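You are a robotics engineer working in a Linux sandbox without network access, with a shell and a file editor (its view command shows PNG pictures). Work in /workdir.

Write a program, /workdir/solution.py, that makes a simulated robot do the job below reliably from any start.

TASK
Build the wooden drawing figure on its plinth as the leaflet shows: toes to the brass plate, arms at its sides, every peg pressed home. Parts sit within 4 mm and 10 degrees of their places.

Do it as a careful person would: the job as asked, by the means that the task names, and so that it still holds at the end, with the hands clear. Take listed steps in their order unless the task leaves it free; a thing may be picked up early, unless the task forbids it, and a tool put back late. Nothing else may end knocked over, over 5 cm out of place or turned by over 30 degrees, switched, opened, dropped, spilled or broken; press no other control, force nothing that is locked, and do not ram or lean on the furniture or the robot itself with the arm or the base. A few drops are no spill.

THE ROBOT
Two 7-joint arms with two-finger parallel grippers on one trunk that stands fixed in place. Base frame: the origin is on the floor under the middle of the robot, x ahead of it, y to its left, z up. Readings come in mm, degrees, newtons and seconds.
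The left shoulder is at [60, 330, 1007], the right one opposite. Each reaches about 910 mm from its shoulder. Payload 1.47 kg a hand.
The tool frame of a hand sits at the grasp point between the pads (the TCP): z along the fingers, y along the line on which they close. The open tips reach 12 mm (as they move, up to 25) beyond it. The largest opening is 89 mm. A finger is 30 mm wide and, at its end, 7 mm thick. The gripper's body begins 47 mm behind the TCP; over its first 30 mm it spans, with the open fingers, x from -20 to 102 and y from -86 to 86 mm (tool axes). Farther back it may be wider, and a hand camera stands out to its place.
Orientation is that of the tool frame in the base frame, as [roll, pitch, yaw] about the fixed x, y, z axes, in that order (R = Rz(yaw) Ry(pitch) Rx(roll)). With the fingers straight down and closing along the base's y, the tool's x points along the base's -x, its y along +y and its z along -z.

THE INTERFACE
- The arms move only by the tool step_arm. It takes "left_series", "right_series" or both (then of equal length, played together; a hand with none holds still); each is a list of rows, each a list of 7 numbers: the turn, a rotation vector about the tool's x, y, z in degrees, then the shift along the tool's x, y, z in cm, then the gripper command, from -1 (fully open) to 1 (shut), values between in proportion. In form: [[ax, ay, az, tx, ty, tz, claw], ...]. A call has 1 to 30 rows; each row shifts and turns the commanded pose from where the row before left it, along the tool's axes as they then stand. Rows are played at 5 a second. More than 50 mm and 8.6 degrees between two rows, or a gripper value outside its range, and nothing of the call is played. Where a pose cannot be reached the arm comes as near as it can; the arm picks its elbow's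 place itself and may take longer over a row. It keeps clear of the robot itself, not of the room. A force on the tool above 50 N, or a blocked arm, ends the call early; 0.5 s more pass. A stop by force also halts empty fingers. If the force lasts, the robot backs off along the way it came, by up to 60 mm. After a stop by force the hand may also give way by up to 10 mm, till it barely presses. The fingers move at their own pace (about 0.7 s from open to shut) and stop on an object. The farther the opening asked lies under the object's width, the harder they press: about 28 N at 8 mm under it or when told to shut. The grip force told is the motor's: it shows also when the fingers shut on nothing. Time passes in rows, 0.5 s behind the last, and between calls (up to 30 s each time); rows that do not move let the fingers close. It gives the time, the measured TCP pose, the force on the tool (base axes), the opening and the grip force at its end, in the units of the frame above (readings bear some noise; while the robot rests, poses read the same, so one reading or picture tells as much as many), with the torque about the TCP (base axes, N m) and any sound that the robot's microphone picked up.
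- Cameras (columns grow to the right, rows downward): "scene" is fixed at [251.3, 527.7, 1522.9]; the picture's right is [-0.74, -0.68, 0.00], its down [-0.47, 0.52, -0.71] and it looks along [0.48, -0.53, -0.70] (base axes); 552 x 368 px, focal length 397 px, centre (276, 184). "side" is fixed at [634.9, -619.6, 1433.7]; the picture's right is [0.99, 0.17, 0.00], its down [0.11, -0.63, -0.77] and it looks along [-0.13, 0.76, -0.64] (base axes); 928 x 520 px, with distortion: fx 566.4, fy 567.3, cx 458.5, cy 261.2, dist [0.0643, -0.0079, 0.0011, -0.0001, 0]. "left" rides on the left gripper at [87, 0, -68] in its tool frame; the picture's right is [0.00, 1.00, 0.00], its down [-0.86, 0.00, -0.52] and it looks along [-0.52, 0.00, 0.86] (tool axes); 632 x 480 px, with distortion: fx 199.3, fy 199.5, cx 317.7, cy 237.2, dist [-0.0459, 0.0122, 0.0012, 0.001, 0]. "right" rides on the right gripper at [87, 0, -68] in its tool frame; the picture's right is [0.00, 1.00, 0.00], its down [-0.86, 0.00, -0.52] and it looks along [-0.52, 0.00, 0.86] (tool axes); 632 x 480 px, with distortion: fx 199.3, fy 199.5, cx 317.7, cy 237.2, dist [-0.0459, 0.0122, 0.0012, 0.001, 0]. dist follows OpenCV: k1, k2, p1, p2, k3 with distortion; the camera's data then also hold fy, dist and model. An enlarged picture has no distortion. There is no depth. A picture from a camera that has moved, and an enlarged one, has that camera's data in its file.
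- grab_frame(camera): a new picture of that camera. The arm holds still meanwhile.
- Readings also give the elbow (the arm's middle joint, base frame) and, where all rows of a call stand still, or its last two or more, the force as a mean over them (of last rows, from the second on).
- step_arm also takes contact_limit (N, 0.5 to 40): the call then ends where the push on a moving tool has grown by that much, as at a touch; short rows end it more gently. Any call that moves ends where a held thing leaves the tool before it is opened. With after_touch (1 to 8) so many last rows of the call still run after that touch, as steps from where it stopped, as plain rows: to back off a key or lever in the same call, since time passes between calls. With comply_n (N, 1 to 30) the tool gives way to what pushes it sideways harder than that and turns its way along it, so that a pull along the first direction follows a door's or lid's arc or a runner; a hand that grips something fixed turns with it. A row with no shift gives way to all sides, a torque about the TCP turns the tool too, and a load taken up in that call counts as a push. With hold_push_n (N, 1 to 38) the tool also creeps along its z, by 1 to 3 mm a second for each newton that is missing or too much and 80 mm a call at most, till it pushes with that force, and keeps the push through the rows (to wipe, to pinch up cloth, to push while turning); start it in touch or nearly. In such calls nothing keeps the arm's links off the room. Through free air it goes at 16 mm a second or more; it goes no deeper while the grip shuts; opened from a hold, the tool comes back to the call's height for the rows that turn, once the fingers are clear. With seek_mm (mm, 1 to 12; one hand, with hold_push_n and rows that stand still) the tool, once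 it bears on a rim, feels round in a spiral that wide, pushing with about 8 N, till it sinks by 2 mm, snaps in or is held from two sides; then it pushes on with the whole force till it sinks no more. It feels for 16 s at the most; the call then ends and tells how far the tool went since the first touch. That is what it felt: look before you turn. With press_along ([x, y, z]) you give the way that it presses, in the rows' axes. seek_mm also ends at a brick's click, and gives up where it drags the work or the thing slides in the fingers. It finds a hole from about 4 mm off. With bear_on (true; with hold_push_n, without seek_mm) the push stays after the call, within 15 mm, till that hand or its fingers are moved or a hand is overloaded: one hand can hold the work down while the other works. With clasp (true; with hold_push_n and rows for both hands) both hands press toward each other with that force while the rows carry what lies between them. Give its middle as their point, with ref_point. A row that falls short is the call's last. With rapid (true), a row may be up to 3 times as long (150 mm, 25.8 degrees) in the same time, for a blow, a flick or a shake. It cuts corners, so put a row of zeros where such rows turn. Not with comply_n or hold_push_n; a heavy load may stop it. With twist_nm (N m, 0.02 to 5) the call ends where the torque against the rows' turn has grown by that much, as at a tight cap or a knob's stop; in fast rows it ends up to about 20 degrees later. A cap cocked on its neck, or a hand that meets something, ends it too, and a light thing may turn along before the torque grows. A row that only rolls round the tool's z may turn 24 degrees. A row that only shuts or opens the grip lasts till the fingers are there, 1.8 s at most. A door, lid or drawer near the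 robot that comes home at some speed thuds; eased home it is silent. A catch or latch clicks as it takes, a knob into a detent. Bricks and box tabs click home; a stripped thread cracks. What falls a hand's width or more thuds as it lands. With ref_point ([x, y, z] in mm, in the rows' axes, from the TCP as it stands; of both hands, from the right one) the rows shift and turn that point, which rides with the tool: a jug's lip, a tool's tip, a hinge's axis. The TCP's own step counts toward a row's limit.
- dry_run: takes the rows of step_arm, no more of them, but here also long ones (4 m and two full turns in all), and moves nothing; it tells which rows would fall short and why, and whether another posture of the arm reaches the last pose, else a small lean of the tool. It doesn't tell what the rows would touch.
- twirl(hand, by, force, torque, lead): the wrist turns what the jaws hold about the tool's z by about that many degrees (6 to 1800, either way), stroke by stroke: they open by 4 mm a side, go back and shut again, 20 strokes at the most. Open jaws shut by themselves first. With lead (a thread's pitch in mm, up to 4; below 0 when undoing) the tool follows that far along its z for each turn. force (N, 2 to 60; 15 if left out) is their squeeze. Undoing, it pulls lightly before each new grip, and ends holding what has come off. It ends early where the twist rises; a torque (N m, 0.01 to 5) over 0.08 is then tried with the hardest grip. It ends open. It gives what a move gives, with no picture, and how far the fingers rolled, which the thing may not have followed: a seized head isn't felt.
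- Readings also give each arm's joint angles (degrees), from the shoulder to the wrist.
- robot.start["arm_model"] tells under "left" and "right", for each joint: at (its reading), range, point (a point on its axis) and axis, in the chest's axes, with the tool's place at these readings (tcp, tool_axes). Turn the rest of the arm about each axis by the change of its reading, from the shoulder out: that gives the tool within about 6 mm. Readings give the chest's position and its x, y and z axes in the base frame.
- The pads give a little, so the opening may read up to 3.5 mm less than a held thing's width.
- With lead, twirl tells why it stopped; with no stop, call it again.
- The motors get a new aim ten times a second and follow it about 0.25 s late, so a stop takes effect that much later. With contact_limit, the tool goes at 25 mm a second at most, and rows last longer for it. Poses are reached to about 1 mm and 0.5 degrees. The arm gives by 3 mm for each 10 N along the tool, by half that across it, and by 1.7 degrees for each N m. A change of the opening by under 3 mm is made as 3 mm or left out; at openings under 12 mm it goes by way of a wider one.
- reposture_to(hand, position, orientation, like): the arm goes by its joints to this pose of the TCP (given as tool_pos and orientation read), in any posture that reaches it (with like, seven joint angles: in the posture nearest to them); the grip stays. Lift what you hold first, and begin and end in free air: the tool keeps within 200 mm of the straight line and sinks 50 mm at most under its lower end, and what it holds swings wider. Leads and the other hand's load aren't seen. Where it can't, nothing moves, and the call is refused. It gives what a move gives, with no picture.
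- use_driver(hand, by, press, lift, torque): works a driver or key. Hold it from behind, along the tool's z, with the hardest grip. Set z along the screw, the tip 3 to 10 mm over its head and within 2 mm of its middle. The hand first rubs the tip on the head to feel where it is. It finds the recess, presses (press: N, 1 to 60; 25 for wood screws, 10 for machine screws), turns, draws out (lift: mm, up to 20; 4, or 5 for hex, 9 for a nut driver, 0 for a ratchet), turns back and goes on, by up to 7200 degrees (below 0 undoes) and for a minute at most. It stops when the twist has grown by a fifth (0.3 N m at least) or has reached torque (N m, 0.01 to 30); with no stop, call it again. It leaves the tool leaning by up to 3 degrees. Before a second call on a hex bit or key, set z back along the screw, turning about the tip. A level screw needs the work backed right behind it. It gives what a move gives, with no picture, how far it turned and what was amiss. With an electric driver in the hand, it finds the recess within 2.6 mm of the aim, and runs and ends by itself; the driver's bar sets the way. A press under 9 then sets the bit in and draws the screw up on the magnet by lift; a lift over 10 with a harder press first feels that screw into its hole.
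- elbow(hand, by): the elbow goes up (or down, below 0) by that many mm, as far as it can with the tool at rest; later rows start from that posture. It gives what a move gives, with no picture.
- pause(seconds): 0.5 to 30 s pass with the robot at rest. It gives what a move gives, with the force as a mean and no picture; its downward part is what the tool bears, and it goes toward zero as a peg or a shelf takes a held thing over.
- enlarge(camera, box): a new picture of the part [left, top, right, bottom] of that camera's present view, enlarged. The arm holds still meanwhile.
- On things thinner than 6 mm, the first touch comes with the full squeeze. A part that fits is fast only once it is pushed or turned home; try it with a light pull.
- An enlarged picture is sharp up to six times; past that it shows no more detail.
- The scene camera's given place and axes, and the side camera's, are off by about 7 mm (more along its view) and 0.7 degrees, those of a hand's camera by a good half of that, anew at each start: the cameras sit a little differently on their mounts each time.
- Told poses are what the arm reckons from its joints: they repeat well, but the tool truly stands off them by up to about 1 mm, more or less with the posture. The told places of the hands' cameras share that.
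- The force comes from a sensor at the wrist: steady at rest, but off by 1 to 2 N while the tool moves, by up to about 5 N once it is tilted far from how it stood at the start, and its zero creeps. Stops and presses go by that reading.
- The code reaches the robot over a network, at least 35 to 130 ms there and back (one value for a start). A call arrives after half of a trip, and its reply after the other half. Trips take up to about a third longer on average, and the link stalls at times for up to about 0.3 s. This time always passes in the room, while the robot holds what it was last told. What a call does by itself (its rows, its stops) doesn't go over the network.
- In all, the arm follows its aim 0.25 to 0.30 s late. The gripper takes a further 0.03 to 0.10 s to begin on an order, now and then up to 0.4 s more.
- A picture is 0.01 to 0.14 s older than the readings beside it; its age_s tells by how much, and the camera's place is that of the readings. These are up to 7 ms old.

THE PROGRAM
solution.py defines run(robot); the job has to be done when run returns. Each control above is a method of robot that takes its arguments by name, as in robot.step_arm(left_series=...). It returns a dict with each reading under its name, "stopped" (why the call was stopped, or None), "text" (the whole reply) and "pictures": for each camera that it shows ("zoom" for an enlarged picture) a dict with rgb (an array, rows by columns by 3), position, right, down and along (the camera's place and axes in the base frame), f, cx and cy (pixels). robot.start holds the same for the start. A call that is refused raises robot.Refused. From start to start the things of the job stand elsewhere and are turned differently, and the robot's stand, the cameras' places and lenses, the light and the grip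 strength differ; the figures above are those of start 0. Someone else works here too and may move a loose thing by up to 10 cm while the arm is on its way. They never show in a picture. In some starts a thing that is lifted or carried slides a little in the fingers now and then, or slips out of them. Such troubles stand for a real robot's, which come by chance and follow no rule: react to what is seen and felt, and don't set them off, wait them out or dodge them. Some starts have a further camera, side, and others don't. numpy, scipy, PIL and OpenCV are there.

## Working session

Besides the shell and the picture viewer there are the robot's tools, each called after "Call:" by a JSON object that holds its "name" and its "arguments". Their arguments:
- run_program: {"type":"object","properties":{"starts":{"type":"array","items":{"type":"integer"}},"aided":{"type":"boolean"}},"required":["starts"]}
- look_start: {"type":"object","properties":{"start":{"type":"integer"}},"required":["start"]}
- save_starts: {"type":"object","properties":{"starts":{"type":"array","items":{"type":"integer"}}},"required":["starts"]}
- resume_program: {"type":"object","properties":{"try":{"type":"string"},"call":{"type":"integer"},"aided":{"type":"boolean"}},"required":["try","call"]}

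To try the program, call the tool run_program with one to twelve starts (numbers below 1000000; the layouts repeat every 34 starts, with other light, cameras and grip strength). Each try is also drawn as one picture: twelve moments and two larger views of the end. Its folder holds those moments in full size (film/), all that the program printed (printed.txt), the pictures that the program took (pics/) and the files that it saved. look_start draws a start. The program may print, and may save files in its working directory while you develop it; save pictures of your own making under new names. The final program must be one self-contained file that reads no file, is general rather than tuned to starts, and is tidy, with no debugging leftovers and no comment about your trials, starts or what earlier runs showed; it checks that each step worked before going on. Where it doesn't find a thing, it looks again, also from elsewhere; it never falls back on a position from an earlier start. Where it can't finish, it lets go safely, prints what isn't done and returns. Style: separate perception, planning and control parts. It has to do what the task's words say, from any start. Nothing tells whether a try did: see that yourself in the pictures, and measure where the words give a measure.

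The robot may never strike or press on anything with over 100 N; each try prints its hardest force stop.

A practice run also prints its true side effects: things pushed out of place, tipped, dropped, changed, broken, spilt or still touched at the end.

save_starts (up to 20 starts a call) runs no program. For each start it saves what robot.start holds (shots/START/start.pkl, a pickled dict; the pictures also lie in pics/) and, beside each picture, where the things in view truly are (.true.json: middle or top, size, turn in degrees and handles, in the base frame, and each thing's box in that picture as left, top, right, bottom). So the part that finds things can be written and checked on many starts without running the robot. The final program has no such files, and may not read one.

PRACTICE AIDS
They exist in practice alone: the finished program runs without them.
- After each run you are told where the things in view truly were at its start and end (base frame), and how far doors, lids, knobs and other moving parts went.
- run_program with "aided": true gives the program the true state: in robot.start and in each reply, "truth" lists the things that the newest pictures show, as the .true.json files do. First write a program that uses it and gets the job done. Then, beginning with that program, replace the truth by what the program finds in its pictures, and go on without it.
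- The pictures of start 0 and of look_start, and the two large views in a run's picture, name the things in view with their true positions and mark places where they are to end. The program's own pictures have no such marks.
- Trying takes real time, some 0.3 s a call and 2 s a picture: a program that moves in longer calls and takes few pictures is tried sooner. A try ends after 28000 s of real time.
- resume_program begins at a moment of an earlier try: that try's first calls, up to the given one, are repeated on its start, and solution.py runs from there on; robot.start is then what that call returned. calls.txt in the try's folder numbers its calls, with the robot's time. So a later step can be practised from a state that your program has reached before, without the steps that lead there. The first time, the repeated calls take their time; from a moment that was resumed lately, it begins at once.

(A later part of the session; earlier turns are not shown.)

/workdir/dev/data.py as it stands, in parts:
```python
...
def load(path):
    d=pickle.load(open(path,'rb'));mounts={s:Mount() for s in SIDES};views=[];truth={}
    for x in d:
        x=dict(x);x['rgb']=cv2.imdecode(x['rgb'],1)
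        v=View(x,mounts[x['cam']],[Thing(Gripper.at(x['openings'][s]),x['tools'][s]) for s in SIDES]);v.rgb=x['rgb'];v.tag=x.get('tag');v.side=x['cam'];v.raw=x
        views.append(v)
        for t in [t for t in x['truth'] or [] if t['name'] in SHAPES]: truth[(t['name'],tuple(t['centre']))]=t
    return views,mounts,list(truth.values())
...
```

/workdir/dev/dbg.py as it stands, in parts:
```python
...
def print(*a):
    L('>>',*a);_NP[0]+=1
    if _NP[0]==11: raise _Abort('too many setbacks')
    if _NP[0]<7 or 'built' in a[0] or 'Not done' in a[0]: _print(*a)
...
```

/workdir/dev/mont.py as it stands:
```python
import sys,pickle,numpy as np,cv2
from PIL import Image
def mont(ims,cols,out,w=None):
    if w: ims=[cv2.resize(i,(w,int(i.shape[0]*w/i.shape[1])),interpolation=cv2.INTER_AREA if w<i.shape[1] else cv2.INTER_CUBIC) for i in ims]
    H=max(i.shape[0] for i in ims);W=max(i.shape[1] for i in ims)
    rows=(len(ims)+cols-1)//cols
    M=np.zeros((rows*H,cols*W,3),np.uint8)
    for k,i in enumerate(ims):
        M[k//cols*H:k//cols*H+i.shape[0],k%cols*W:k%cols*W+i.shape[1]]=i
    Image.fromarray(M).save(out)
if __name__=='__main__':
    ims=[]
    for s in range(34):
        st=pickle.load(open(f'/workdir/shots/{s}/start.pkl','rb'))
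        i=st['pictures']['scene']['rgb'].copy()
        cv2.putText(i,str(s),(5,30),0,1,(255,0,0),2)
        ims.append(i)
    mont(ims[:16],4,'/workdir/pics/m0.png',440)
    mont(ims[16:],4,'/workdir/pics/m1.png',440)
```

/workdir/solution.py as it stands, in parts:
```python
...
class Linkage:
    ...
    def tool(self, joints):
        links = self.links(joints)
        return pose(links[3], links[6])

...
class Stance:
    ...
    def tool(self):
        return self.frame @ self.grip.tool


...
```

View /workdir/pics/a6017.png

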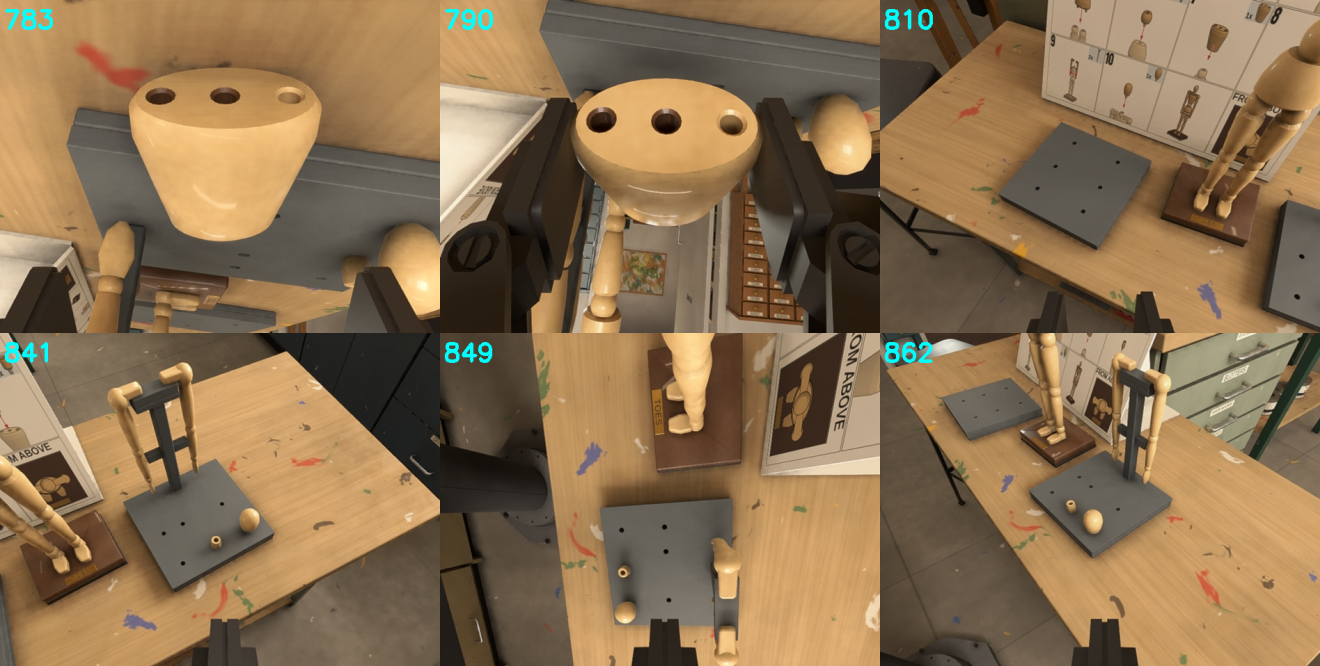

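```bash
cd /workdir && python - <<'E'
import glob,re,os,pickle,numpy as np
np.set_printoptions(precision=0,suppress=True)
src=open('solution.py').read();G={};exec(src,G)
for f in sorted(glob.glob('runs/*/log.txt')):
    L=open(f).read().splitlines()
    for i,l in enumerate(L):
        if 'left the tool' in l and '   !' in l:
            t=float(l.split()[0])
            plan=[x for x in L[:i] if ' PLAN ' in x or ' HANDOVER [' in x][-1:]
            shut=[x for x in L[:i] if ' shut ' in x][-1:]
            nxt=[x for x in L[i:] if ' PLAN ' in x][:1]
            where=''
            d=os.path.dirname(f)
            if 'reposture' in l and os.path.exists(d+'/dump.pkl'):
                rep=[r for r in pickle.load(open(d+'/dump.pkl','rb')).get('rep',[]) if r[0]<t-0.2]
                if rep:
                    r=rep[-1];K=G['LINKAGES'][r[1]];where='from %s to %s at %s'%(K.tool(r[2])[:3,3],K.tool(r[3])[:3,3],K.tool(r[-1])[:3,3])
            print(d[5:],t,l.split()[2][:4],'| shut',shut and shut[0].split()[0],'|',plan and ' '.join(plan[0].split()[1:])[:88],'|',where,'| NEXT',nxt and ' '.join(nxt[0].split()[2:9])[:50])
E
```

```text
025_start14 470.0 repo | shut 457 | PLAN shin lean 1 [660. 141. 786.] left direct cost 1.73 w 19.60 open 35.60 tilt 16 cpu 2 |  | NEXT shin lean 89 [608. 23. 748.] left
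028_start14 487.0 step | shut 484 | PLAN pelvis lean 0 [ 626. -173. 770.] right direct cost 8.21 w 55.40 open 62.40 tilt 15  |  | NEXT pelvis lean 0 [ 626. -173. 770.]
029_start14 481.0 step | shut 478 | PLAN pelvis lean 0 [ 626. -173. 770.] right direct cost 8.21 w 55.40 open 62.40 tilt 15  |  | NEXT pelvis lean 180 [ 619. -211. 781.]
037_start21 1350.0 repo | shut 1340 | PLAN arm lean 1 [682. -74. 841.] right direct cost 3.01 w 19.60 open 35.60 tilt 29 cpu 1 | from [ 659.  -31. 1129.] to [ 643.  -41. 1204.] at [ 644.  -41. 1203.] | NEXT arm lean 1 [ 686. -133. 841.]
038_start5 934.0 step | shut 930 | PLAN pelvis lean 0 [615. -60. 770.] left direct cost 4.53 w 35.20 open 51.20 tilt 30 cpu |  | NEXT pelvis lean 0 [615. -61. 770.] left
039_start78 651.0 step | shut 648 | PLAN pelvis lean 0 [ 616. -161. 770.] right direct cost 4.38 w 35.20 open 51.20 tilt 30  |  | NEXT pelvis lean 0 [ 616. -160. 770.]
039_start78 774.0 repo | shut 768 | PLAN pelvis lean 0 [ 616. -160. 770.] right direct cost 6.97 w 35.20 open 51.20 tilt 30  | from [ 616. -159.  914.] to [ 605. -135.  933.] at [ 610. -148.  922.] | NEXT pelvis lean 99 [560. -74. 757.] right
039_start80 330.0 step | shut 327 | PLAN foot lean 93 [657. 409. 749.] left MOVE cost 12.52 w 30.55 open 46.55 tilt 0 cpu 4 |  | NEXT foot lean 92 [646. 413. 749.] left
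039_start80 908.0 repo | shut 904 | PLAN foot lean 93 [678. 436. 749.] left MOVE cost 12.82 w 30.97 open 46.97 tilt 0 cpu 3 | from [676. 437. 791.] to [670. 437. 793.] at [677. 436. 792.] | NEXT foot lean 95 [680. 446. 749.] left
039_start80 1120.0 repo | shut 1110 | PLAN foot lean 93 [685. 499. 749.] left MOVE cost 12.92 w 39.45 open 55.45 tilt 0 cpu 4 | from [674. 495. 824.] to [682. 489. 796.] at [674. 494. 824.] | NEXT foot lean 94 [645. 519. 749.] left
040_start114 377.0 repo | shut 368 | HANDOVER [680. 6. 861.] w 8.30 gap 7.40 | from [634. 414. 964.] to [676. 208. 906.] at [665. 298. 929.] | NEXT foot lean 166 [652. 320. 758.] left
040_start86 980.0 step | shut 977 | PLAN pelvis lean 0 [ 568. -165. 770.] right direct cost 4.12 w 35.20 open 51.20 tilt 30  |  | NEXT pelvis lean 73 [ 547. -156. 777.]
040_start91 483.0 repo | shut 472 | PLAN shin lean 0 [665. 221. 785.] left direct cost 1.81 w 19.60 open 35.60 tilt 30 cpu 6 | from [ 514. -320. 1099.] to [ 430. -359. 1111.] at [ 451. -351. 1110.] | NEXT shin lean 85 [653. 237. 766.] left
040_start91 1261.0 repo | shut 1244 | HANDOVER [631. 60. 903.] w 33.50 gap 3.20 | from [ 680. -320.  814.] to [ 643. -326.  894.] at [ 642. -326.  894.] | NEXT chest lean 82 [ 632. -314. 755.]
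041_start100 424.0 step | shut 420 | PLAN shin lean 1 [671. 141. 786.] left direct cost 1.66 w 19.60 open 35.60 tilt 30 cpu 6 |  | NEXT shin lean 85 [514. 269. 748.] left
041_start100 796.0 repo | shut 792 | PLAN thigh lean 0 [615. 141. 786.] left direct cost 1.49 w 26.20 open 42.20 tilt 30 cpu  | from [609. 144. 842.] to [635. 117. 893.] at [635. 117. 894.] | NEXT thigh lean 0 [670. 221. 786.] left
041_start100 1420.0 step | shut 1415 | PLAN chest lean 62 [ 731. -272. 761.] right direct cost 9.58 w 55.20 open 71.20 tilt 8 c |  | NEXT chest lean 82 [ 850. -275. 755.]
041_start100 1562.0 repo | shut 1555 | HANDOVER [553. 60. 999.] w 33.50 gap 4.85 | from [ 842. -281.  794.] to [ 805. -160.  950.] at [ 808. -162.  949.] | NEXT []
047_start1015 1129.0 repo | shut 1120 | PLAN arm lean 0 [ 609. -164. 841.] right direct cost 1.38 w 19.60 open 35.60 tilt 15 cpu | from [ 533.  -13. 1052.] to [ 495.  114. 1095.] at [ 496.  113. 1095.] | NEXT arm lean 89 [438. 160. 749.] left
047_start1016 600.0 repo | shut 592 | PLAN thigh lean 85 [667. 257. 752.] left MOVE cost 2.41 w 74.67 open 88.80 tilt 20 cpu 5 | from [590. 362. 796.] to [543. 400. 787.] at [544. 399. 789.] | NEXT thigh lean 85 [565. 383. 752.] left
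047_start1020 643.0 step | shut 640 | PLAN thigh lean 85 [679. 282. 752.] left direct cost 5.72 w 23.10 open 30.10 tilt 55 cpu |  | NEXT thigh lean 85 [680. 316. 752.] left
062_start3033 468.0 step | shut 465 | PLAN foot lean 17 [ 561. -306. 752.] right direct cost 2.79 w 16.10 open 32.10 tilt 62 c |  | NEXT foot lean 146 [ 654. -347. 752.]
068_start3002 476.0 repo | shut 471 | PLAN shin lean 85 [531. 82. 749.] left direct cost 2.72 w 19.10 open 35.10 tilt 5 cpu 3 | from [513.  48. 817.] to [509.  37. 856.] at [513.  48. 817.] | NEXT shin lean 84 [488. 63. 749.] right
071_start5001 528.0 repo | shut 518 | PLAN shin lean 85 [510. 358. 749.] left direct cost 7.97 w 19.10 open 26.10 tilt 42 cpu  | from [514. 320. 843.] to [536. 281. 846.] at [521. 305. 844.] | NEXT shin lean 85 [522. 173. 749.] left
071_start5012 228.0 step | shut 225 | PLAN foot lean 0 [546. 148. 764.] left direct cost 3.67 w 18.00 open 34.00 tilt 0 cpu 1 |  | NEXT foot lean 95 [530. 175. 766.] left
```

```bash
cd /workdir && for p in chest pelvis; do echo == $p; cat runs/*/log.txt | grep " PLAN $p" | awk '{for(i=1;i<=NF;i++){if($i=="w")w=$(i+1); if($i=="lean")l=$(i+1); if($i=="cost")m=$(i-1)}; print (l>20?"lying":"up"), m, int(w)}' | sort | uniq -c; done; grep -H " PLAN chest" runs/*/log.txt | grep -E "w 55\.20" | cut -c1-170; grep -H " PLAN pelvis" runs/*/log.txt | grep -E "w 55\.40" | cut -c1-170;  sed -n 1,40p dev/lib.py | cut -c1-220; cat dev/load.py | cut -c1-250 | head -30; ls -la dev/scenes.pkl dev/lying.pkl; ls -t dev/*.py | head -12
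```

```text
== chest
     14 lying HANDOVER 54
      5 lying MOVE 57
      1 lying MOVE 66
      3 lying MOVE 67
     34 lying direct 55
     18 up direct 33
== pelvis
      1 lying MOVE 52
      1 lying direct 35
      2 lying direct 55
     69 up direct 35
     10 up direct 55
runs/031_start21/log.txt: 879 PLAN chest lean 83 [ 634. -174.  771.] right direct cost 8.13 w 55.20 open 71.20 tilt 11 cpu 1
runs/031_start26/log.txt:1346 PLAN chest lean 82 [ 663. -414.  754.] right direct cost 8.51 w 55.20 open 71.20 tilt 12 cpu 1
runs/037_start21/log.txt:1146 PLAN chest lean 83 [ 634. -174.  771.] right direct cost 8.24 w 55.20 open 71.20 tilt 12 cpu 1
runs/038_start28/log.txt:1495 PLAN chest lean 55 [ 621. -252.  763.] right direct cost 7.20 w 55.20 open 71.20 tilt 22 cpu 1
runs/038_start5/log.txt:1216 PLAN chest lean 83 [ 646. -159.  771.] right direct cost 8.60 w 55.20 open 71.20 tilt 53 cpu 1
runs/038_start9/log.txt: 878 PLAN chest lean 46 [ 669. -298.  766.] right direct cost 7.66 w 55.20 open 71.20 tilt 16 cpu 1
runs/039_start70/log.txt:1251 PLAN chest lean 83 [ 692. -300.  754.] right direct cost 8.87 w 55.20 open 71.20 tilt 12 cpu 1
runs/039_start72/log.txt:1268 PLAN chest lean 82 [ 613. -409.  755.] right direct cost 7.88 w 55.20 open 71.20 tilt 11 cpu 1
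runs/039_start78/log.txt:1093 PLAN chest lean 82 [ 650. -308.  756.] right direct cost 11.15 w 55.20 open 71.20 tilt 21 cpu 2
runs/039_start79/log.txt:1186 PLAN chest lean 108 [ 636. -254.  764.] right direct cost 8.29 w 55.20 open 71.20 tilt 34 cpu 1
runs/039_start81/log.txt: 963 PLAN chest lean 82 [ 654. -434.  755.] right direct cost 8.04 w 55.20 open 71.20 tilt 11 cpu 1
runs/039_start89/log.txt:1005 PLAN chest lean 83 [ 635. -175.  772.] right direct cost 8.07 w 55.20 open 71.20 tilt 12 cpu 2
runs/040_start84/log.txt:1057 PLAN chest lean 83 [ 699. -235.  771.] right direct cost 8.59 w 55.20 open 71.20 tilt 12 cpu 2
runs/040_start85/log.txt: 942 PLAN chest lean 82 [ 709. -282.  755.] right direct cost 12.07 w 55.20 open 71.20 tilt 11 cpu 3
runs/040_start88/log.txt: 967 PLAN chest lean 116 [ 693. -346.  766.] right direct cost 8.42 w 55.20 open 71.20 tilt 41 cpu 1
runs/040_start92/log.txt:1020 PLAN chest lean 82 [ 588. -268.  755.] right direct cost 8.12 w 55.20 open 71.20 tilt 12 cpu 2
runs/041_start100/log.txt:1388 PLAN chest lean 62 [ 731. -272.  761.] right direct cost 9.58 w 55.20 open 71.20 tilt 8 cpu 1
runs/041_start101/log.txt: 924 PLAN chest lean 111 [ 663. -251.  764.] right direct cost 8.29 w 55.20 open 71.20 tilt 36 cpu 1
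runs/041_start121/log.txt:1042 PLAN chest lean 114 [ 710. -347.  765.] right direct cost 8.33 w 55.20 open 71.20 tilt 54 cpu 1
runs/041_start134/log.txt: 955 PLAN chest lean 62 [ 730. -271.  760.] right direct cost 9.59 w 55.20 open 71.20 tilt 8 cpu 1
runs/041_start135/log.txt: 924 PLAN chest lean 111 [ 663. -251.  764.] right direct cost 8.28 w 55.20 open 71.20 tilt 51 cpu 2
runs/041_start146/log.txt: 814 PLAN chest lean 82 [ 650. -307.  756.] right direct cost 10.92 w 55.20 open 71.20 tilt 21 cpu 2
runs/041_start147/log.txt:1129 PLAN chest lean 108 [ 636. -251.  763.] right direct cost 8.29 w 55.20 open 71.20 tilt 34 cpu 1
runs/041_start69/log.txt: 855 PLAN chest lean 109 [ 700. -333.  764.] right direct cost 9.25 w 55.20 open 71.20 tilt 11 cpu 2
runs/046_start1012/log.txt:1394 PLAN chest lean 82 [ 648. -410.  755.] right direct cost 5.72 w 55.20 open 71.20 tilt 11 cpu 1
runs/047_start1014/log.txt:1014 PLAN chest lean 55 [ 621. -250.  763.] right direct cost 5.31 w 55.20 open 71.20 tilt 22 cpu 1
runs/047_start1016/log.txt:1086 PLAN chest lean 82 [ 576. -303.  755.] right direct cost 5.76 w 55.20 open 71.20 tilt 12 cpu 1
runs/047_start1018/log.txt: 852 PLAN chest lean 62 [ 731. -272.  761.] right direct cost 7.82 w 55.20 open 71.20 tilt 8 cpu 1
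runs/047_start1019/log.txt: 960 PLAN chest lean 111 [ 662. -250.  764.] right direct cost 6.22 w 55.20 open 71.20 tilt 36 cpu 1
runs/047_start1021/log.txt: 795 PLAN chest lean 109 [ 700. -331.  764.] right direct cost 6.48 w 55.20 open 71.20 tilt 22 cpu 1
runs/047_start1022/log.txt: 993 PLAN chest lean 82 [ 692. -300.  755.] right direct cost 8.85 w 55.20 open 71.20 tilt 11 cpu 1
runs/047_start1024/log.txt:1020 PLAN chest lean 82 [ 599. -416.  755.] right direct cost 5.86 w 55.20 open 71.20 tilt 11 cpu 1
runs/058_start3020/log.txt:1088 PLAN chest lean 55 [ 622. -251.  763.] right direct cost 5.31 w 55.20 open 71.20 tilt 22 cpu 1
runs/058_start3054/log.txt:1011 PLAN chest lean 55 [ 621. -250.  763.] right direct cost 5.31 w 55.20 open 71.20 tilt 22 cpu 1
runs/026_start14/log.txt: 542 PLAN pelvis lean 0 [ 626. -173.  770.] right direct cost 8.18 w 55.40 open 62.40 tilt 15 cpu 1
runs/027_start14/log.txt: 400 PLAN pelvis lean 0 [ 626. -173.  770.] right direct cost 8.15 w 55.40 open 62.40 tilt 15 cpu 1
runs/028_start14/log.txt: 458 PLAN pelvis lean 0 [ 626. -173.  770.] right direct cost 8.21 w 55.40 open 62.40 tilt 15 cpu 1
runs/028_start14/log.txt: 541 PLAN pelvis lean 0 [ 626. -173.  770.] left direct cost 8.88 w 55.40 open 71.40 tilt 45 cpu 0
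runs/029_start14/log.txt: 455 PLAN pelvis lean 0 [ 626. -173.  770.] right direct cost 8.21 w 55.40 open 62.40 tilt 15 cpu 1
runs/039_start78/log.txt: 883 PLAN pelvis lean 99 [560. -74. 757.] right direct cost 8.43 w 55.40 open 71.40 tilt 55 cpu 1
runs/040_start114/log.txt:1122 PLAN pelvis lean 0 [ 716. -111.  770.] left direct cost 9.07 w 55.40 open 71.40 tilt 45 cpu 1
runs/040_start86/log.txt:1086 PLAN pelvis lean 73 [ 547. -156.  777.] right direct cost 6.62 w 55.40 open 71.40 tilt 29 cpu 1
runs/041_start148/log.txt:1042 PLAN pelvis lean 0 [ 715. -110.  770.] left direct cost 9.06 w 55.40 open 71.40 tilt 45 cpu 1
runs/067_start3004/log.txt:1378 PLAN pelvis lean 0 [ 715. -111.  770.] left direct cost 7.42 w 55.40 open 71.40 tilt 45 cpu 1
runs/068_start3004/log.txt:1094 PLAN pelvis lean 0 [ 715. -112.  770.] left direct cost 7.55 w 55.40 open 71.40 tilt 45 cpu 1
runs/069_start3004/log.txt:1037 PLAN pelvis lean 0 [ 715. -112.  770.] left direct cost 7.56 w 55.40 open 71.40 tilt 45 cpu 1
import time, pickle
import numpy as np
from scipy.spatial.transform import Rotation as Rot
from PIL import Image

def pose(R=None,p=None):
    T=np.eye(4)
    if R is not None: T[:3,:3]=R
    if p is not None: T[:3,3]=p
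    return T
def rot(axis,deg):
    a=np.eye(3)['xyz'.index(axis)] if isinstance(axis,str) else np.asarray(axis,float)/np.linalg.norm(axis)
    return Rot.from_rotvec(a*np.radians(deg)).as_matrix()
def toolR(yaw,tilt=0):
    """yaw: heading of tool +x when upright; tilt>0 camera up"""
    return rot('z',yaw)@np.diag([1.,-1,-1])@rot('y',tilt)
CAMP=np.array([87.,0,-68]); CAMD=np.array([-0.5175,0,0.8557])
class Bot:
    def __init__(s,robot):
        s.r=robot; s.last=dict(robot.start); s.claw={'left':-1.,'right':-1.}; s.n=0; s.log=[]
    def upd(s,r):
        s.last.update(r); return r
    def T(s,h):
        return pose(Rot.from_euler('xyz',s.last[h+'_orientation'],degrees=True).as_matrix(),s.last[h+'_tool_pos'])
    def rows(s,h,T1,mm=40,deg=8,T0=None):
        T0=s.T(h) if T0 is None else T0
        rv=Rot.from_matrix(T0[:3,:3].T@T1[:3,:3]).as_rotvec()
        d=T1[:3,3]-T0[:3,3]
        n=max(1,int(np.ceil(max(np.linalg.norm(d)/mm,np.degrees(np.linalg.norm(rv))/deg))))
        out=[]
        for i in range(n):
            R=T0[:3,:3]@Rot.from_rotvec(rv*i/n).as_matrix()
            out.append([*np.degrees(rv/n),*(R.T@d/n/10),s.claw[h]])
        return [[float(v) for v in r] for r in out]
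    def move(s,h,T1,mm=40,deg=8,**kw):
        rows=s.rows(h,T1,mm,deg)
        for i in range(0,len(rows),30):
            r=s.upd(s.r.step_arm(**{h+'_series':rows[i:i+30]},**kw))
            if r['stopped']: print('STOP',r['stopped']); break
        return r
import glob,sys,pickle,time
sys.path.insert(0,'/workdir/dev')
for _f in sorted(glob.glob('/workdir/src/*.py')): exec(compile(open(_f).read(),_f,'exec'))
from mont import mont
np.set_printoptions(precision=2,suppress=True,linewidth=200)
exec(open('/workdir/dev/data.py').read())
-rw-r--r-- 1 agent agent  8165 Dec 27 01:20 dev/lying.pkl
-rw-r--r-- 1 agent agent 28693 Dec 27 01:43 dev/scenes.pkl
dev/stops.py
dev/thigh2.py
dev/thigh.py
dev/leaf.py
dev/y2.py
dev/feet.py
dev/y1.py
dev/q7.py
dev/q6.py
dev/q5.py
dev/q4.py
dev/q3.py
```

```bash
cd /workdir && sed -n 1,60p src/30_robot.py; grep -n "def hidden" -A16 src/*.py | cut -d: -f2- | cut -c1-170; grep -n "class Hull" -A42 src/10_shapes.py | cut -c1-150
```

```text
FULL_OPENING = 88.8
EYE = np.array([87.0, 0.0, -68.0])  # a hand camera's place in the tool frame
EYE_AXES = np.array([[0, 1, 0], [-0.8556, 0, -0.5176], [-0.5176, 0, 0.8556]])  # its right, down and along


def fingertip(opening):
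    """How far the fingers reach beyond the TCP; they swing on parallel links."""
    return np.sqrt(55 ** 2 - (opening / 2 - 8.5) ** 2) - 29.7


def finger_plates(opening):
    """The two pads and the plates behind them, as a shape to match in a picture."""
    tip, pieces = fingertip(opening), []
    for half_x, half_y, y, start, end in ((14.65, 1, 1.1, -38, -1.45), (16, 2.45, 4.55, -20, -0.2)):
        levels = [(tip + z, rectangle(half_x - less, half_y)) for z, less in ((start, 0), (end - 2.2, 0), (end, 1.8))]
        pieces += [Piece(levels, (0, sign * (opening / 2 + y)), (False, True)) for sign in (1, -1)]
    return Shape("fingers", pieces)


class Gripper:
    """The shape of a hand at one opening, in the tool frame."""

    def __init__(self, opening):
        pad, tip = opening / 2, fingertip(opening)
        corner = [np.interp(opening, (0, 20, 40, 60, FULL_OPENING), values)
                  for values in ((53, 61, 69, 77, 86), (-39, -42, -48, -55, -67))]
        plate = [(x, y, z) for x, z in ((15.5, tip - 38), (15.5, tip - 2), (13.5, tip)) for y in (pad, pad + 7)]
        backing = list(itertools.product([8], (pad + 7, pad + 13.5), (tip - 45, tip - 9)))
        inner = [(15, y + dy, z + dz) for y, z in ((pad + 11.5, tip - 45), (20, -75)) for dy, dz in oval(8, 8, 8)]
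        outer = [(7, *point) for point in ((pad + 13.5, tip - 33), corner, (corner[0], corner[1] - 14), (35, -90))]
        self.fingers = [Hull(np.concatenate([np.array(points) * [1, sign, 1], np.array(points) * [-1, sign, 1]]))
                        for points in (plate, backing, inner, outer) for sign in (1, -1)]
        self.hulls = self.fingers + self.palm()
        self.middle, self.radius = np.array([15.0, 0, -85]), 135
        self.points = np.concatenate([hull.skin(4 if n < 4 else 7) for n, hull in enumerate(self.fingers)]
                                     + [self.palm_points()])
        self.coarse = self.points[np.unique(np.round(self.points / 22), axis=0, return_index=True)[1]]

    @staticmethod
    @functools.cache
    def palm():
        body = [(x, y, z) for xs, z in (((-20, 30), -47), ((-37, 37), -150)) for x in xs for y in (-52, 52)]
        strut = [(x + d, y, z + d) for x, z in ((36, -120), (92, -90)) for d in (-7, 7) for y in (-8, 8)]
        return [Hull(body), Hull.box((-56, -30), (-25, 25), (-121, -80)), Hull(strut + [(30, 0, -128)]),
                Hull([(92 + dx, y, -82 + dz) for dx, dz in oval(21, 21, 8) for y in (-16, 16)]),
                Hull([(*point, z) for point in oval(42, 42, 10) for z in (-150, -200)])]

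    @classmethod
    @functools.cache
    def palm_points(cls):
        return np.concatenate([hull.skin(10) for hull in cls.palm()])

    @classmethod
    def at(cls, opening):
        return cls._made(int(round(min(max(opening, 0), FULL_OPENING - 1))))

    @classmethod
    @functools.cache
83:def hidden(points, eye, things, margin):
src/40_view.py-84-    """Which points have one of the things between them and the eye."""
src/40_view.py-85-    result = np.zeros(len(points), bool)

src/40_view.py-87-        back = inverse(thing.pose)
src/40_view.py-88-        origins, local_eye = place(back, points), place(back, eye)
src/40_view.py-89-        rays = unit(local_eye - origins)

src/40_view.py-91-            continue

src/40_view.py-93-            near = np.nonzero(passes_near(origins, rays, hull, margin) & ~result)[0]

src/40_view.py-95-                entry, leave = hull.span(origins[near], rays[near], margin)
src/40_view.py-96-                distance = np.linalg.norm(local_eye - origins[near], axis=1)
src/40_view.py-97-                result[near] = (entry < leave) & (leave > 1 + 3 * max(margin, 0)) & (leave < distance)
src/40_view.py-98-    return result
src/40_view.py-99-
10:class Hull:
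11-    """A convex solid, for lines of sight and for collisions."""
12-
13-    def __init__(self, corners):
14-        corners = np.asarray(corners, float)
15-        hull = ConvexHull(corners)
16-        self.corners = corners[hull.vertices]
17-        self.triangles = corners[hull.simplices]
18-        self.planes = hull.equations[np.unique(np.round(hull.equations, 4), axis=0, return_index=True)[1]]
19-        self.middle = (corners.min(0) + corners.max(0)) / 2
20-        self.radius = np.linalg.norm(corners - self.middle, axis=1).max()
21-
22-    @classmethod
23-    def box(cls, xs, ys, zs):
24-        return cls(list(itertools.product(xs, ys, zs)))
25-
26-    def span(self, origins, directions, margin=0.0):
27-        """Where rays enter and leave the solid; they miss it where the entry lies beyond the exit."""
28-        room = margin - (origins @ self.planes[:, :3].T + self.planes[:, 3])
29-        rate = directions @ self.planes[:, :3].T
30-        rate = np.where(np.abs(rate) < 1e-9, 1e-9, rate)
31-        reach = room / rate
32-        return np.where(rate < 0, reach, -np.inf).max(-1), np.where(rate > 0, reach, np.inf).min(-1)
33-
34-    def depth(self, points):
35-        """How far points lie inside the solid; negative outside."""
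36-        return -(points @ self.planes[:, :3].T + self.planes[:, 3]).max(-1)
37-
38-    def skin(self, spacing):
39-        """Points that cover the surface."""
40-        points = [self.corners]
41-        for a, b, c in self.triangles:
42-            count = int(max(np.linalg.norm(b - a), np.linalg.norm(c - a), np.linalg.norm(c - b)) / spacing * 2) + 1
43-            u, v = np.nonzero(np.add.outer(np.arange(count + 1), np.arange(count + 1)) <= count)
44-            points.append(a + np.outer(u / count, b - a) + np.outer(v / count, c - a))
45-        points = np.concatenate(points)
46-        return points[np.sort(np.unique(np.round(points / spacing), axis=0, return_index=True)[1])]
47-
48-
49-def oval(a=1.0, b=1.0, count=32):
50-    angles = np.arange(count) * 2 * np.pi / count
51-    return np.stack([a * np.cos(angles), b * np.sin(angles)], 1)
52-
```

```bash
cd /workdir && cat > dev/carry.py <<'E'
import glob,re,os,pickle,numpy as np,sys
np.set_printoptions(precision=0,suppress=True,linewidth=200)
G={};exec(open('/workdir/final/v7.py').read(),G)
carries=[]
for d in sorted(glob.glob('/workdir/runs/0[4-7]*')):
    if not os.path.exists(d+'/dump.pkl') or int(os.path.basename(d)[:3])<46: continue
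    D=pickle.load(open(d+'/dump.pkl','rb'));rep=D.get('rep',[])
    plans=[e for e in D['events'] if e[0]=='plan']
    if not plans or not rep: continue
    T=plans[0][2]['things'];front=np.mean([p[0,3] for n,p,_ in T if 'board' in n])-85
    L=open(d+'/log.txt').read().splitlines();P=[(float(l.split()[0]),l.split()[2]) for l in L if ' PLAN ' in l]
    cur=[]
    for r in rep+[None]:
        if r is not None and r[5] and r[-1] is not None and (not cur or (r[1]==cur[-1][1] and r[0]-cur[-1][0]<4 and np.abs(r[2]-cur[-1][-1]).max()<3)): cur.append(r);continue
        if cur:
            K=G['LINKAGES'][cur[0][1]];pts=np.array([K.tool(cur[0][2])[:3,3]]+[K.tool(c[-1])[:3,3] for c in cur])
            name=[n for t,n in P if t<=cur[0][0]][-1:]
            carries.append((os.path.basename(d),cur[0][0],name and name[0],cur[0][1],pts,front,np.array([cur[0][2]]+[c[-1] for c in cur])))
        cur=[r] if r is not None and r[5] and r[-1] is not None else []
print(len(carries),'carries in',len({c[0] for c in carries}),'runs; stages',sum(len(c[4])-1 for c in carries))
A=np.vstack([np.c_[c[4][1:,0]-c[5],c[4][1:,2]-740,c[4][1:,2]-max(c[4][0,2],c[4][-1,2])] for c in carries])
for k,n in enumerate(('x-front','height','excess')): print(n,np.percentile(A[:,k],[1,5,10,25,50,75,90,95,99]))
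for n in dict.fromkeys(c[2] for c in carries if c[2]):
    C=[c for c in carries if c[2]==n];B=np.vstack([np.c_[c[4][1:,0]-c[5],c[4][1:,2]-740,c[4][1:,2]-max(c[4][0,2],c[4][-1,2])] for c in C])
    print(n,len(C),'stages/carry %.1f'%(len(B)/len(C)),'x',np.percentile(B[:,0],[5,25,50,95]),'h',np.percentile(B[:,1],[25,50,75,95]),'excess>60: %.2f'%(B[:,2]>60).mean(),'x<20: %.2f'%(B[:,0]<20).mean())
pickle.dump(carries,open('/workdir/dev/carries.pkl','wb'))
E
python dev/carry.py
```

```text
391 carries in 34 runs; stages 2151
x-front [-97. -47. -20.  25.  63. 104. 137. 163. 212.]
height [ 52.  82. 104. 145. 200. 275. 354. 400. 552.]
excess [-210. -114.  -67.  -22.    0.   52.  105.  134.  245.]
chest 20 stages/carry 6.2 x [  6.  49.  84. 277.] h [222. 281. 316. 408.] excess>60: 0.27 x<20: 0.10
foot 139 stages/carry 5.1 x [-46.  25.  62. 155.] h [108. 148. 182. 246.] excess>60: 0.27 x<20: 0.23
shin 58 stages/carry 5.4 x [-57.  23.  55. 140.] h [142. 188. 212. 271.] excess>60: 0.18 x<20: 0.22
thigh 57 stages/carry 4.9 x [-23.  43.  80. 144.] h [179. 213. 256. 338.] excess>60: 0.14 x<20: 0.14
pelvis 23 stages/carry 5.3 x [ -8.  37.  68. 116.] h [232. 240. 278. 339.] excess>60: 0.17 x<20: 0.14
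waist 17 stages/carry 6.5 x [-59. -16.  20. 111.] h [169. 244. 273. 352.] excess>60: 0.19 x<20: 0.50
neck 20 stages/carry 6.8 x [-52.   1.  37. 126.] h [160. 293. 344. 416.] excess>60: 0.13 x<20: 0.36
arm 42 stages/carry 6.4 x [-65.  23.  96. 201.] h [267. 323. 391. 605.] excess>60: 0.28 x<20: 0.24
head 15 stages/carry 6.3 x [-27.  40.  80. 147.] h [221. 339. 371. 473.] excess>60: 0.17 x<20: 0.18
```

```bash
cd /workdir && sed -n 62,174p src/30_robot.py | cut -c1-165
```

```text
        return cls(opening)


def about(axis, angles):
    """Rotations about the y (1) or z (2) axis by an array of angles in radians."""
    i, j = (axis + 1) % 3, (axis + 2) % 3
    result = np.zeros(np.shape(angles) + (3, 3))
    result[..., axis, axis] = 1
    result[..., i, i] = result[..., j, j] = np.cos(angles)
    result[..., j, i] = np.sin(angles)
    result[..., i, j] = -result[..., j, i]
    return result


class Linkage:
    """The kinematics of one arm."""

    UPPER, FORE, HAND = np.array([[52.5, 0, 293], [-77.5, 0, 342.5], [-76, 0, 246.8]])
    FLIP = np.diag([-1.0, -1, 1])
    LIMITS = np.array([(-175, 175), (-116, 118), (-175, 175), (-3, 181), (-175, 175), (-95, 178), (-175, 175)], float)
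    SOFTNESS = np.array([0.7, 0.9, 1.25, 1.15, 1.0, 1.4, 1.4]) * 1e-6  # of the joints, in radians for each N mm
    RADII = np.array([75, 80, 70, 65, 75, 65, 55, 55, 68, 52, 48, 58, 52, 30, 42, 42, 24])  # of the balls that wrap it
    HAND_BALLS = np.array([(0, 0, -175), (0, 0, -115), (0, 0, -60), EYE + (3, 0, -14), (0, 48, -45), (0, -48, -45),
                           (0, 0, 0)])

    def __init__(self, side):
        self.shoulder = np.array([60.0, 330 if side == "left" else -330, 1007])
        self.signs = np.array([-1, 1, -1, 1, -1, 1, -1] if side == "left" else [1] * 7)

    def links(self, joints):
        """The rotations after joints 3, 4, 6 and 7, and the places of elbow, wrist and TCP."""
        a = np.moveaxis(np.radians(joints) * self.signs, -1, 0)
        upper = about(2, a[0]) @ about(1, a[1]) @ about(2, a[2])
        fore = upper @ about(1, a[3])
        hand = fore @ about(2, a[4]) @ about(1, a[5])
        elbow = self.shoulder + upper @ self.UPPER
        wrist = elbow + fore @ self.FORE
        return upper, fore, hand, hand @ about(2, a[6]) @ self.FLIP, elbow, wrist, wrist + hand @ self.HAND

    def tool(self, joints):
        links = self.links(joints)
        return pose(links[3], links[6])

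    def balls(self, joints):
        """The middles of the balls that wrap the arm, for an array of postures."""
        upper, fore, hand, tool, elbow, wrist, tcp = self.links(joints)
        base = np.zeros_like(elbow) + self.shoulder
        arm = [base - 140 * Z, base, base + upper @ [0, 0, 110], base + upper @ [15, 0, 200], elbow,
               elbow + fore @ [-70, 0, 80], elbow + fore @ [-77.5, 0, 170], elbow + fore @ [-77.5, 0, 255], wrist,
               wrist + hand @ [-76, 0, 5]]
        return np.concatenate([np.stack(arm, -2), tcp[..., None, :] + self.HAND_BALLS @ np.swapaxes(tool, -1, -2)], -2)

    def postures(self, target, margin=12.0, step=3.0):
        """Joint angles that reach a tool pose: one for each step of the last joint and each branch."""
        last = np.radians(np.arange(self.LIMITS[6, 0] + margin, self.LIMITS[6, 1] - margin, step))
        hand = target[:3, :3] @ self.FLIP @ about(2, -last)
        line = target[:3, 3] - hand @ self.HAND - self.shoulder
        upper, fore, span = np.linalg.norm(self.UPPER), np.linalg.norm(self.FORE), np.linalg.norm(line, axis=1)
        cosine = (span ** 2 - upper ** 2 - fore ** 2) / (2 * upper * fore)
        bend = np.arccos(np.clip(cosine, -1, 1)) + np.arctan2(*self.UPPER[::2]) - np.arctan2(*self.FORE[::2])
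        line, local = unit(line), unit(about(1, -bend) @ self.UPPER + self.FORE)
        along = np.sum(line * hand[:, :, 1], axis=1)
        across = hand[:, :, 1] - along[:, None] * line
        share = -local[:, 2] * along / (np.linalg.norm(across, axis=1) * np.abs(local[:, 0]) + 1e-9)
        keep = np.tile(np.nonzero((np.abs(cosine) < 1) & (np.abs(share) < 1))[0], 2)
        last, hand, bend, line, local, across, share = (v[keep] for v in (last, hand, bend, line, local, across, share))
        sign = np.repeat([1, -1], len(keep) // 2)
        out = share[:, None] * unit(across) + (sign * np.sqrt(1 - share ** 2))[:, None] * np.cross(line, unit(across))
        z = local[:, 2:] * line + np.abs(local[:, :1]) * out
        x = local[:, :1] * line - np.sign(local[:, :1]) * local[:, 2:] * out
        forearm = np.stack([x, np.cross(z, x), z], -1)
        arm, wrist = forearm @ about(1, -bend), np.swapaxes(forearm, 1, 2) @ hand
        roll, pitch = np.arctan2(-wrist[:, 0, 1], wrist[:, 1, 1]), np.arctan2(-wrist[:, 2, 0], wrist[:, 2, 2])
        joints = np.concatenate([np.stack([
            np.arctan2(flip * arm[:, 1, 2], flip * arm[:, 0, 2]), flip * np.arccos(np.clip(arm[:, 2, 2], -1, 1)),
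            np.arctan2(flip * arm[:, 2, 1], -flip * arm[:, 2, 0]), bend, roll, pitch, last], 1) for flip in (1, -1)])
        joints = np.degrees(joints) * self.signs
        return joints[self.slack(joints) > margin]

    def slack(self, joints):
        """How far the joint that is nearest to one of its ends is from it."""
        return np.minimum(joints - self.LIMITS[:, 0], self.LIMITS[:, 1] - joints).min(-1)

    def jacobian(self, joints):
        *_, tool, _, _, tcp = self.links(joints + np.vstack([np.zeros(7), np.eye(7) * 0.01]))
        return np.c_[tcp[1:] - tcp[0], to_rotvec(tool[1:] @ tool[0].T)].T / np.radians(0.01)

    def follow(self, joints, target):
        """The posture that results when the tool is led straight to a pose nearby; None where it can't follow."""
        scale = np.array([1, 1, 1, 200, 200, 200])
        for _ in range(40):
            now = self.tool(joints)
            error = np.r_[target[:3, 3] - now[:3, 3], to_rotvec(target[:3, :3] @ now[:3, :3].T)] * scale
            size = np.linalg.norm(error)
            if size < 0.2:
                return joints
            jacobian = self.jacobian(joints) * scale[:, None]
            step = jacobian.T @ np.linalg.solve(jacobian @ jacobian.T + 100 * np.eye(6), error * min(1, 30 / size))
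            joints = joints + np.degrees(step)
            if self.slack(joints) < 6:
                break
        return None

    def give(self, joints, force, at):
        """The shift and the rotation vector by which the tool gives way to a force that acts at a point."""
        tool, jacobian = self.tool(joints), self.jacobian(joints)
        moment = np.cross(at - tool[:3, 3], force)
        motion = jacobian @ (self.SOFTNESS * (jacobian.T @ np.r_[force, moment]))
        lengthwise = tool[:3, 2] * (tool[:3, 2] @ force)
        return motion[:3] + 0.32 * lengthwise + 0.18 * (force - lengthwise), motion[3:] + 2.6e-5 * moment


LINKAGES = {side: Linkage(side) for side in SIDES}
```

```bash
cd /workdir && cat > solution.py <<'E'
import numpy as np
def run(robot):
    s=robot.start
    print(s['text'][:900])
    for k in ('right_tool_pos','right_orientation','right_joint angles','right_opening','left_tool_pos'): print(k,s.get(k))
    robot.grab_frame(camera='scene');robot.grab_frame(camera='right')
E
```

```text
(no output)
```

Call:
{"name": "resume_program", "arguments": {"try": "089_start6017", "call": 740, "aided": true}}

```text
start 6017: the program ran to its end; ended at 993 s after 2 calls; force stops 0; side effects: fig chest on the floor; picture: runs/090_start6017/film.png
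truly, at the start (base frame, mm): figure plinth middle [659.0, 34.0, 749.0], turned -86.0 degrees; wooden pelvis middle [624.0, -112.0, 770.0], turned -86.0 degrees; wooden arm middle [691.0, -119.0, 840.0], turned 94.0 degrees; wooden arm middle [694.0, -178.0, 840.0], turned -86.0 degrees; wooden foot middle [510.0, 306.0, 749.0], turned -74.0 degrees; wooden shin middle [607.0, 271.0, 785.0], turned -93.0 degrees; wooden thigh middle [662.0, 268.0, 786.0], turned -93.0 degrees; wooden foot middle [544.0, 194.0, 764.0], turned -93.0 degrees; wooden shin middle [517.0, 136.0, 749.0], turned -143.0 degrees; wooden thigh middle [603.0, 191.0, 786.0], turned -93.0 degrees; waist ball middle [590.0, -56.0, 752.0], turned 48.0 degrees; wooden chest piece middle [663.0, -251.0, 765.0], turned 10.0 degrees; wooden neck middle [569.0, -156.0, 760.0], turned -86.0 degrees; wooden head middle [572.0, -211.0, 771.0], turned -86.0 degrees; leg board middle [605.0, 231.0, 748.0], turned -93.0 degrees; trunk board middle [627.0, -152.0, 821.0], turned -86.0 degrees
truly, at the end (base frame, mm): figure plinth middle [658.0, 34.0, 749.0], turned -86.0 degrees; wooden pelvis middle [658.0, 34.0, 923.0], turned -86.0 degrees; wooden arm middle [691.0, -119.0, 840.0], turned 94.0 degrees; wooden arm middle [694.0, -178.0, 840.0], turned -86.0 degrees; wooden foot middle [646.0, 50.0, 765.0], turned -86.0 degrees; wooden shin middle [660.0, 18.0, 808.0], turned -116.0 degrees; wooden thigh middle [657.0, 50.0, 873.0], turned 161.0 degrees; wooden foot middle [649.0, 18.0, 765.0], turned -86.0 degrees; wooden shin middle [657.0, 50.0, 808.0], turned 170.0 degrees; wooden thigh middle [660.0, 18.0, 873.0], turned -115.0 degrees; waist ball middle [658.0, 34.0, 950.0], turned -86.0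 degrees; wooden chest piece middle [1186.0, 12.0, 100.0], turned -100.0 degrees; wooden neck middle [569.0, -156.0, 760.0], turned -86.0 degrees; wooden head middle [572.0, -211.0, 771.0], turned -86.0 degrees; trunk board middle [627.0, -152.0, 821.0], turned -86.0 degrees
time: 993.1
left_tool_pos: [350.9, 380.2, 1100.0]
left_orientation: [-179.9, -20.1, 0.0]
left_ft_force: [-0.8, -0.2, -0.7]
left_moment: [0.03, -0.15, 0.02]
left_opening: 33.6
left_gripper_force: 0.0
left_joint angles: [-8.4, -52.9, -2.8, 142.4, 1.4, 70.7, -10.7]
left_elbow: [-140.2, 303.0, 1226.0]
right_tool_pos: [797.7, -316.4, 962.6]
right_orientation: [-143.9, 20.4, -64.7]
right_ft_force: [-0.4, -1.0, -1.5]
right_moment: [0.23, -0.12, 0.02]
right_opening: 0.0
right_gripper_force: 19.7
right_joint angles: [-9.6, 40.2, 3.9, 71.8, 41.2, 51.9, 42.7]
right_elbow: [287.1, -365.1, 1197.0]
chest position: [0.2, -0.0, 1006.9]
chest axes: [[1.0, 0.0, 0.0], [0.0, 1.0, 0.0], [0.0, 0.0, 1.0]]
heard: thud
stopped (right hand): the held thing left the tool; the commanded pose is now the measured one
right_tool_pos [797.7, -316.4, 962.6]
right_orientation [-143.9, 20.4, -64.7]
right_joint angles [-9.6, 40.2, 3.9, 71.8, 41.2, 51.9, 42.7]
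right_opening 0.0
left_tool_pos [350.9, 380.2, 1100.0]
```

```bash
cd /workdir && cp final/v7.py solution.py; ls -d runs/09*; ls runs/090*/pics | tail
```

```text
runs/090_start6017
798_scene.json
798_scene.png
799_right.json
799_right.png
```

```bash
cd /workdir && python - <<'E'
import glob,os,pickle,numpy as np
np.set_printoptions(precision=2,suppress=True,linewidth=200)
G={};exec(open('/workdir/final/v7.py').read(),G)
R=[]
for d in sorted(glob.glob('/workdir/runs/0[4-7]*')):
    if not os.path.exists(d+'/dump.pkl') or int(os.path.basename(d)[:3])<46: continue
    rep=pickle.load(open(d+'/dump.pkl','rb')).get('rep',[])
    for a,b in zip(rep,rep[1:]):
        if a[-1] is None or a[1]!=b[1] or np.abs(a[-1]-b[2]).max()>.3 or b[0]-a[0]>3: continue
        K=G['LINKAGES'][a[1]];A,B=K.tool(a[2]),K.tool(a[-1]);dist,ang=G['apart'](A,B)
        R.append((b[0]-a[0],np.abs(a[-1]-a[2]).max(),dist,ang,a[5]))
R=np.array(R);print(len(R))
for lo,hi in ((0,3),(3,6),(6,9),(9,12),(12,15),(15,18),(18,22),(22,28),(28,36)):
    m=(R[:,1]>=lo)&(R[:,1]<hi)
    if m.sum(): print('joint',lo,hi,m.sum(),'dur',np.percentile(R[m,0],[3,25,50,90]),'dist',np.percentile(R[m,2],[50,90]))
for lo,hi in ((0,20),(20,40),(40,60),(60,90),(90,130),(130,180),(180,250),(250,500)):
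    m=(R[:,2]>=lo)&(R[:,2]<hi)
    if m.sum(): print('dist',lo,hi,m.sum(),'held',int(R[m,4].sum()),'dur',np.percentile(R[m,0],[3,25,50,90]))
E
```

```text
15009
joint 0 3 2 dur [0.91 0.97 1.05 1.17] dist [19.7  28.26]
joint 3 6 1 dur [2.5 2.5 2.5 2.5] dist [44.43 44.43]
joint 6 9 32 dur [0.9  1.   1.2  1.79] dist [59.69 93.83]
joint 9 12 580 dur [1.  1.  1.1 1.8] dist [67.36 92.13]
joint 12 15 994 dur [1.  1.1 1.2 1.9] dist [ 76.13 115.77]
joint 15 18 3214 dur [1.1 1.1 1.2 2. ] dist [ 81.36 120.27]
joint 18 22 2818 dur [1.1 1.2 1.2 2. ] dist [ 76.39 129.85]
joint 22 28 2822 dur [1.2 1.3 1.3 2.1] dist [ 73.42 129.13]
joint 28 36 4536 dur [1.3 1.4 1.5 2.2] dist [43.73 96.92]
dist 0 20 939 held 63 dur [1.1 1.3 1.4 1.5]
dist 20 40 2144 held 252 dur [1.1 1.3 1.4 1.7]
dist 40 60 3247 held 319 dur [1.  1.2 1.4 2. ]
dist 60 90 4616 held 572 dur [1.  1.2 1.3 2. ]
dist 90 130 3130 held 398 dur [1.1 1.2 1.3 2.1]
dist 130 180 763 held 127 dur [1.1 1.2 1.4 2.2]
dist 180 250 146 held 23 dur [1.1  1.3  1.4  2.25]
dist 250 500 24 held 6 dur [1.07 1.2  1.4  2.38]
```

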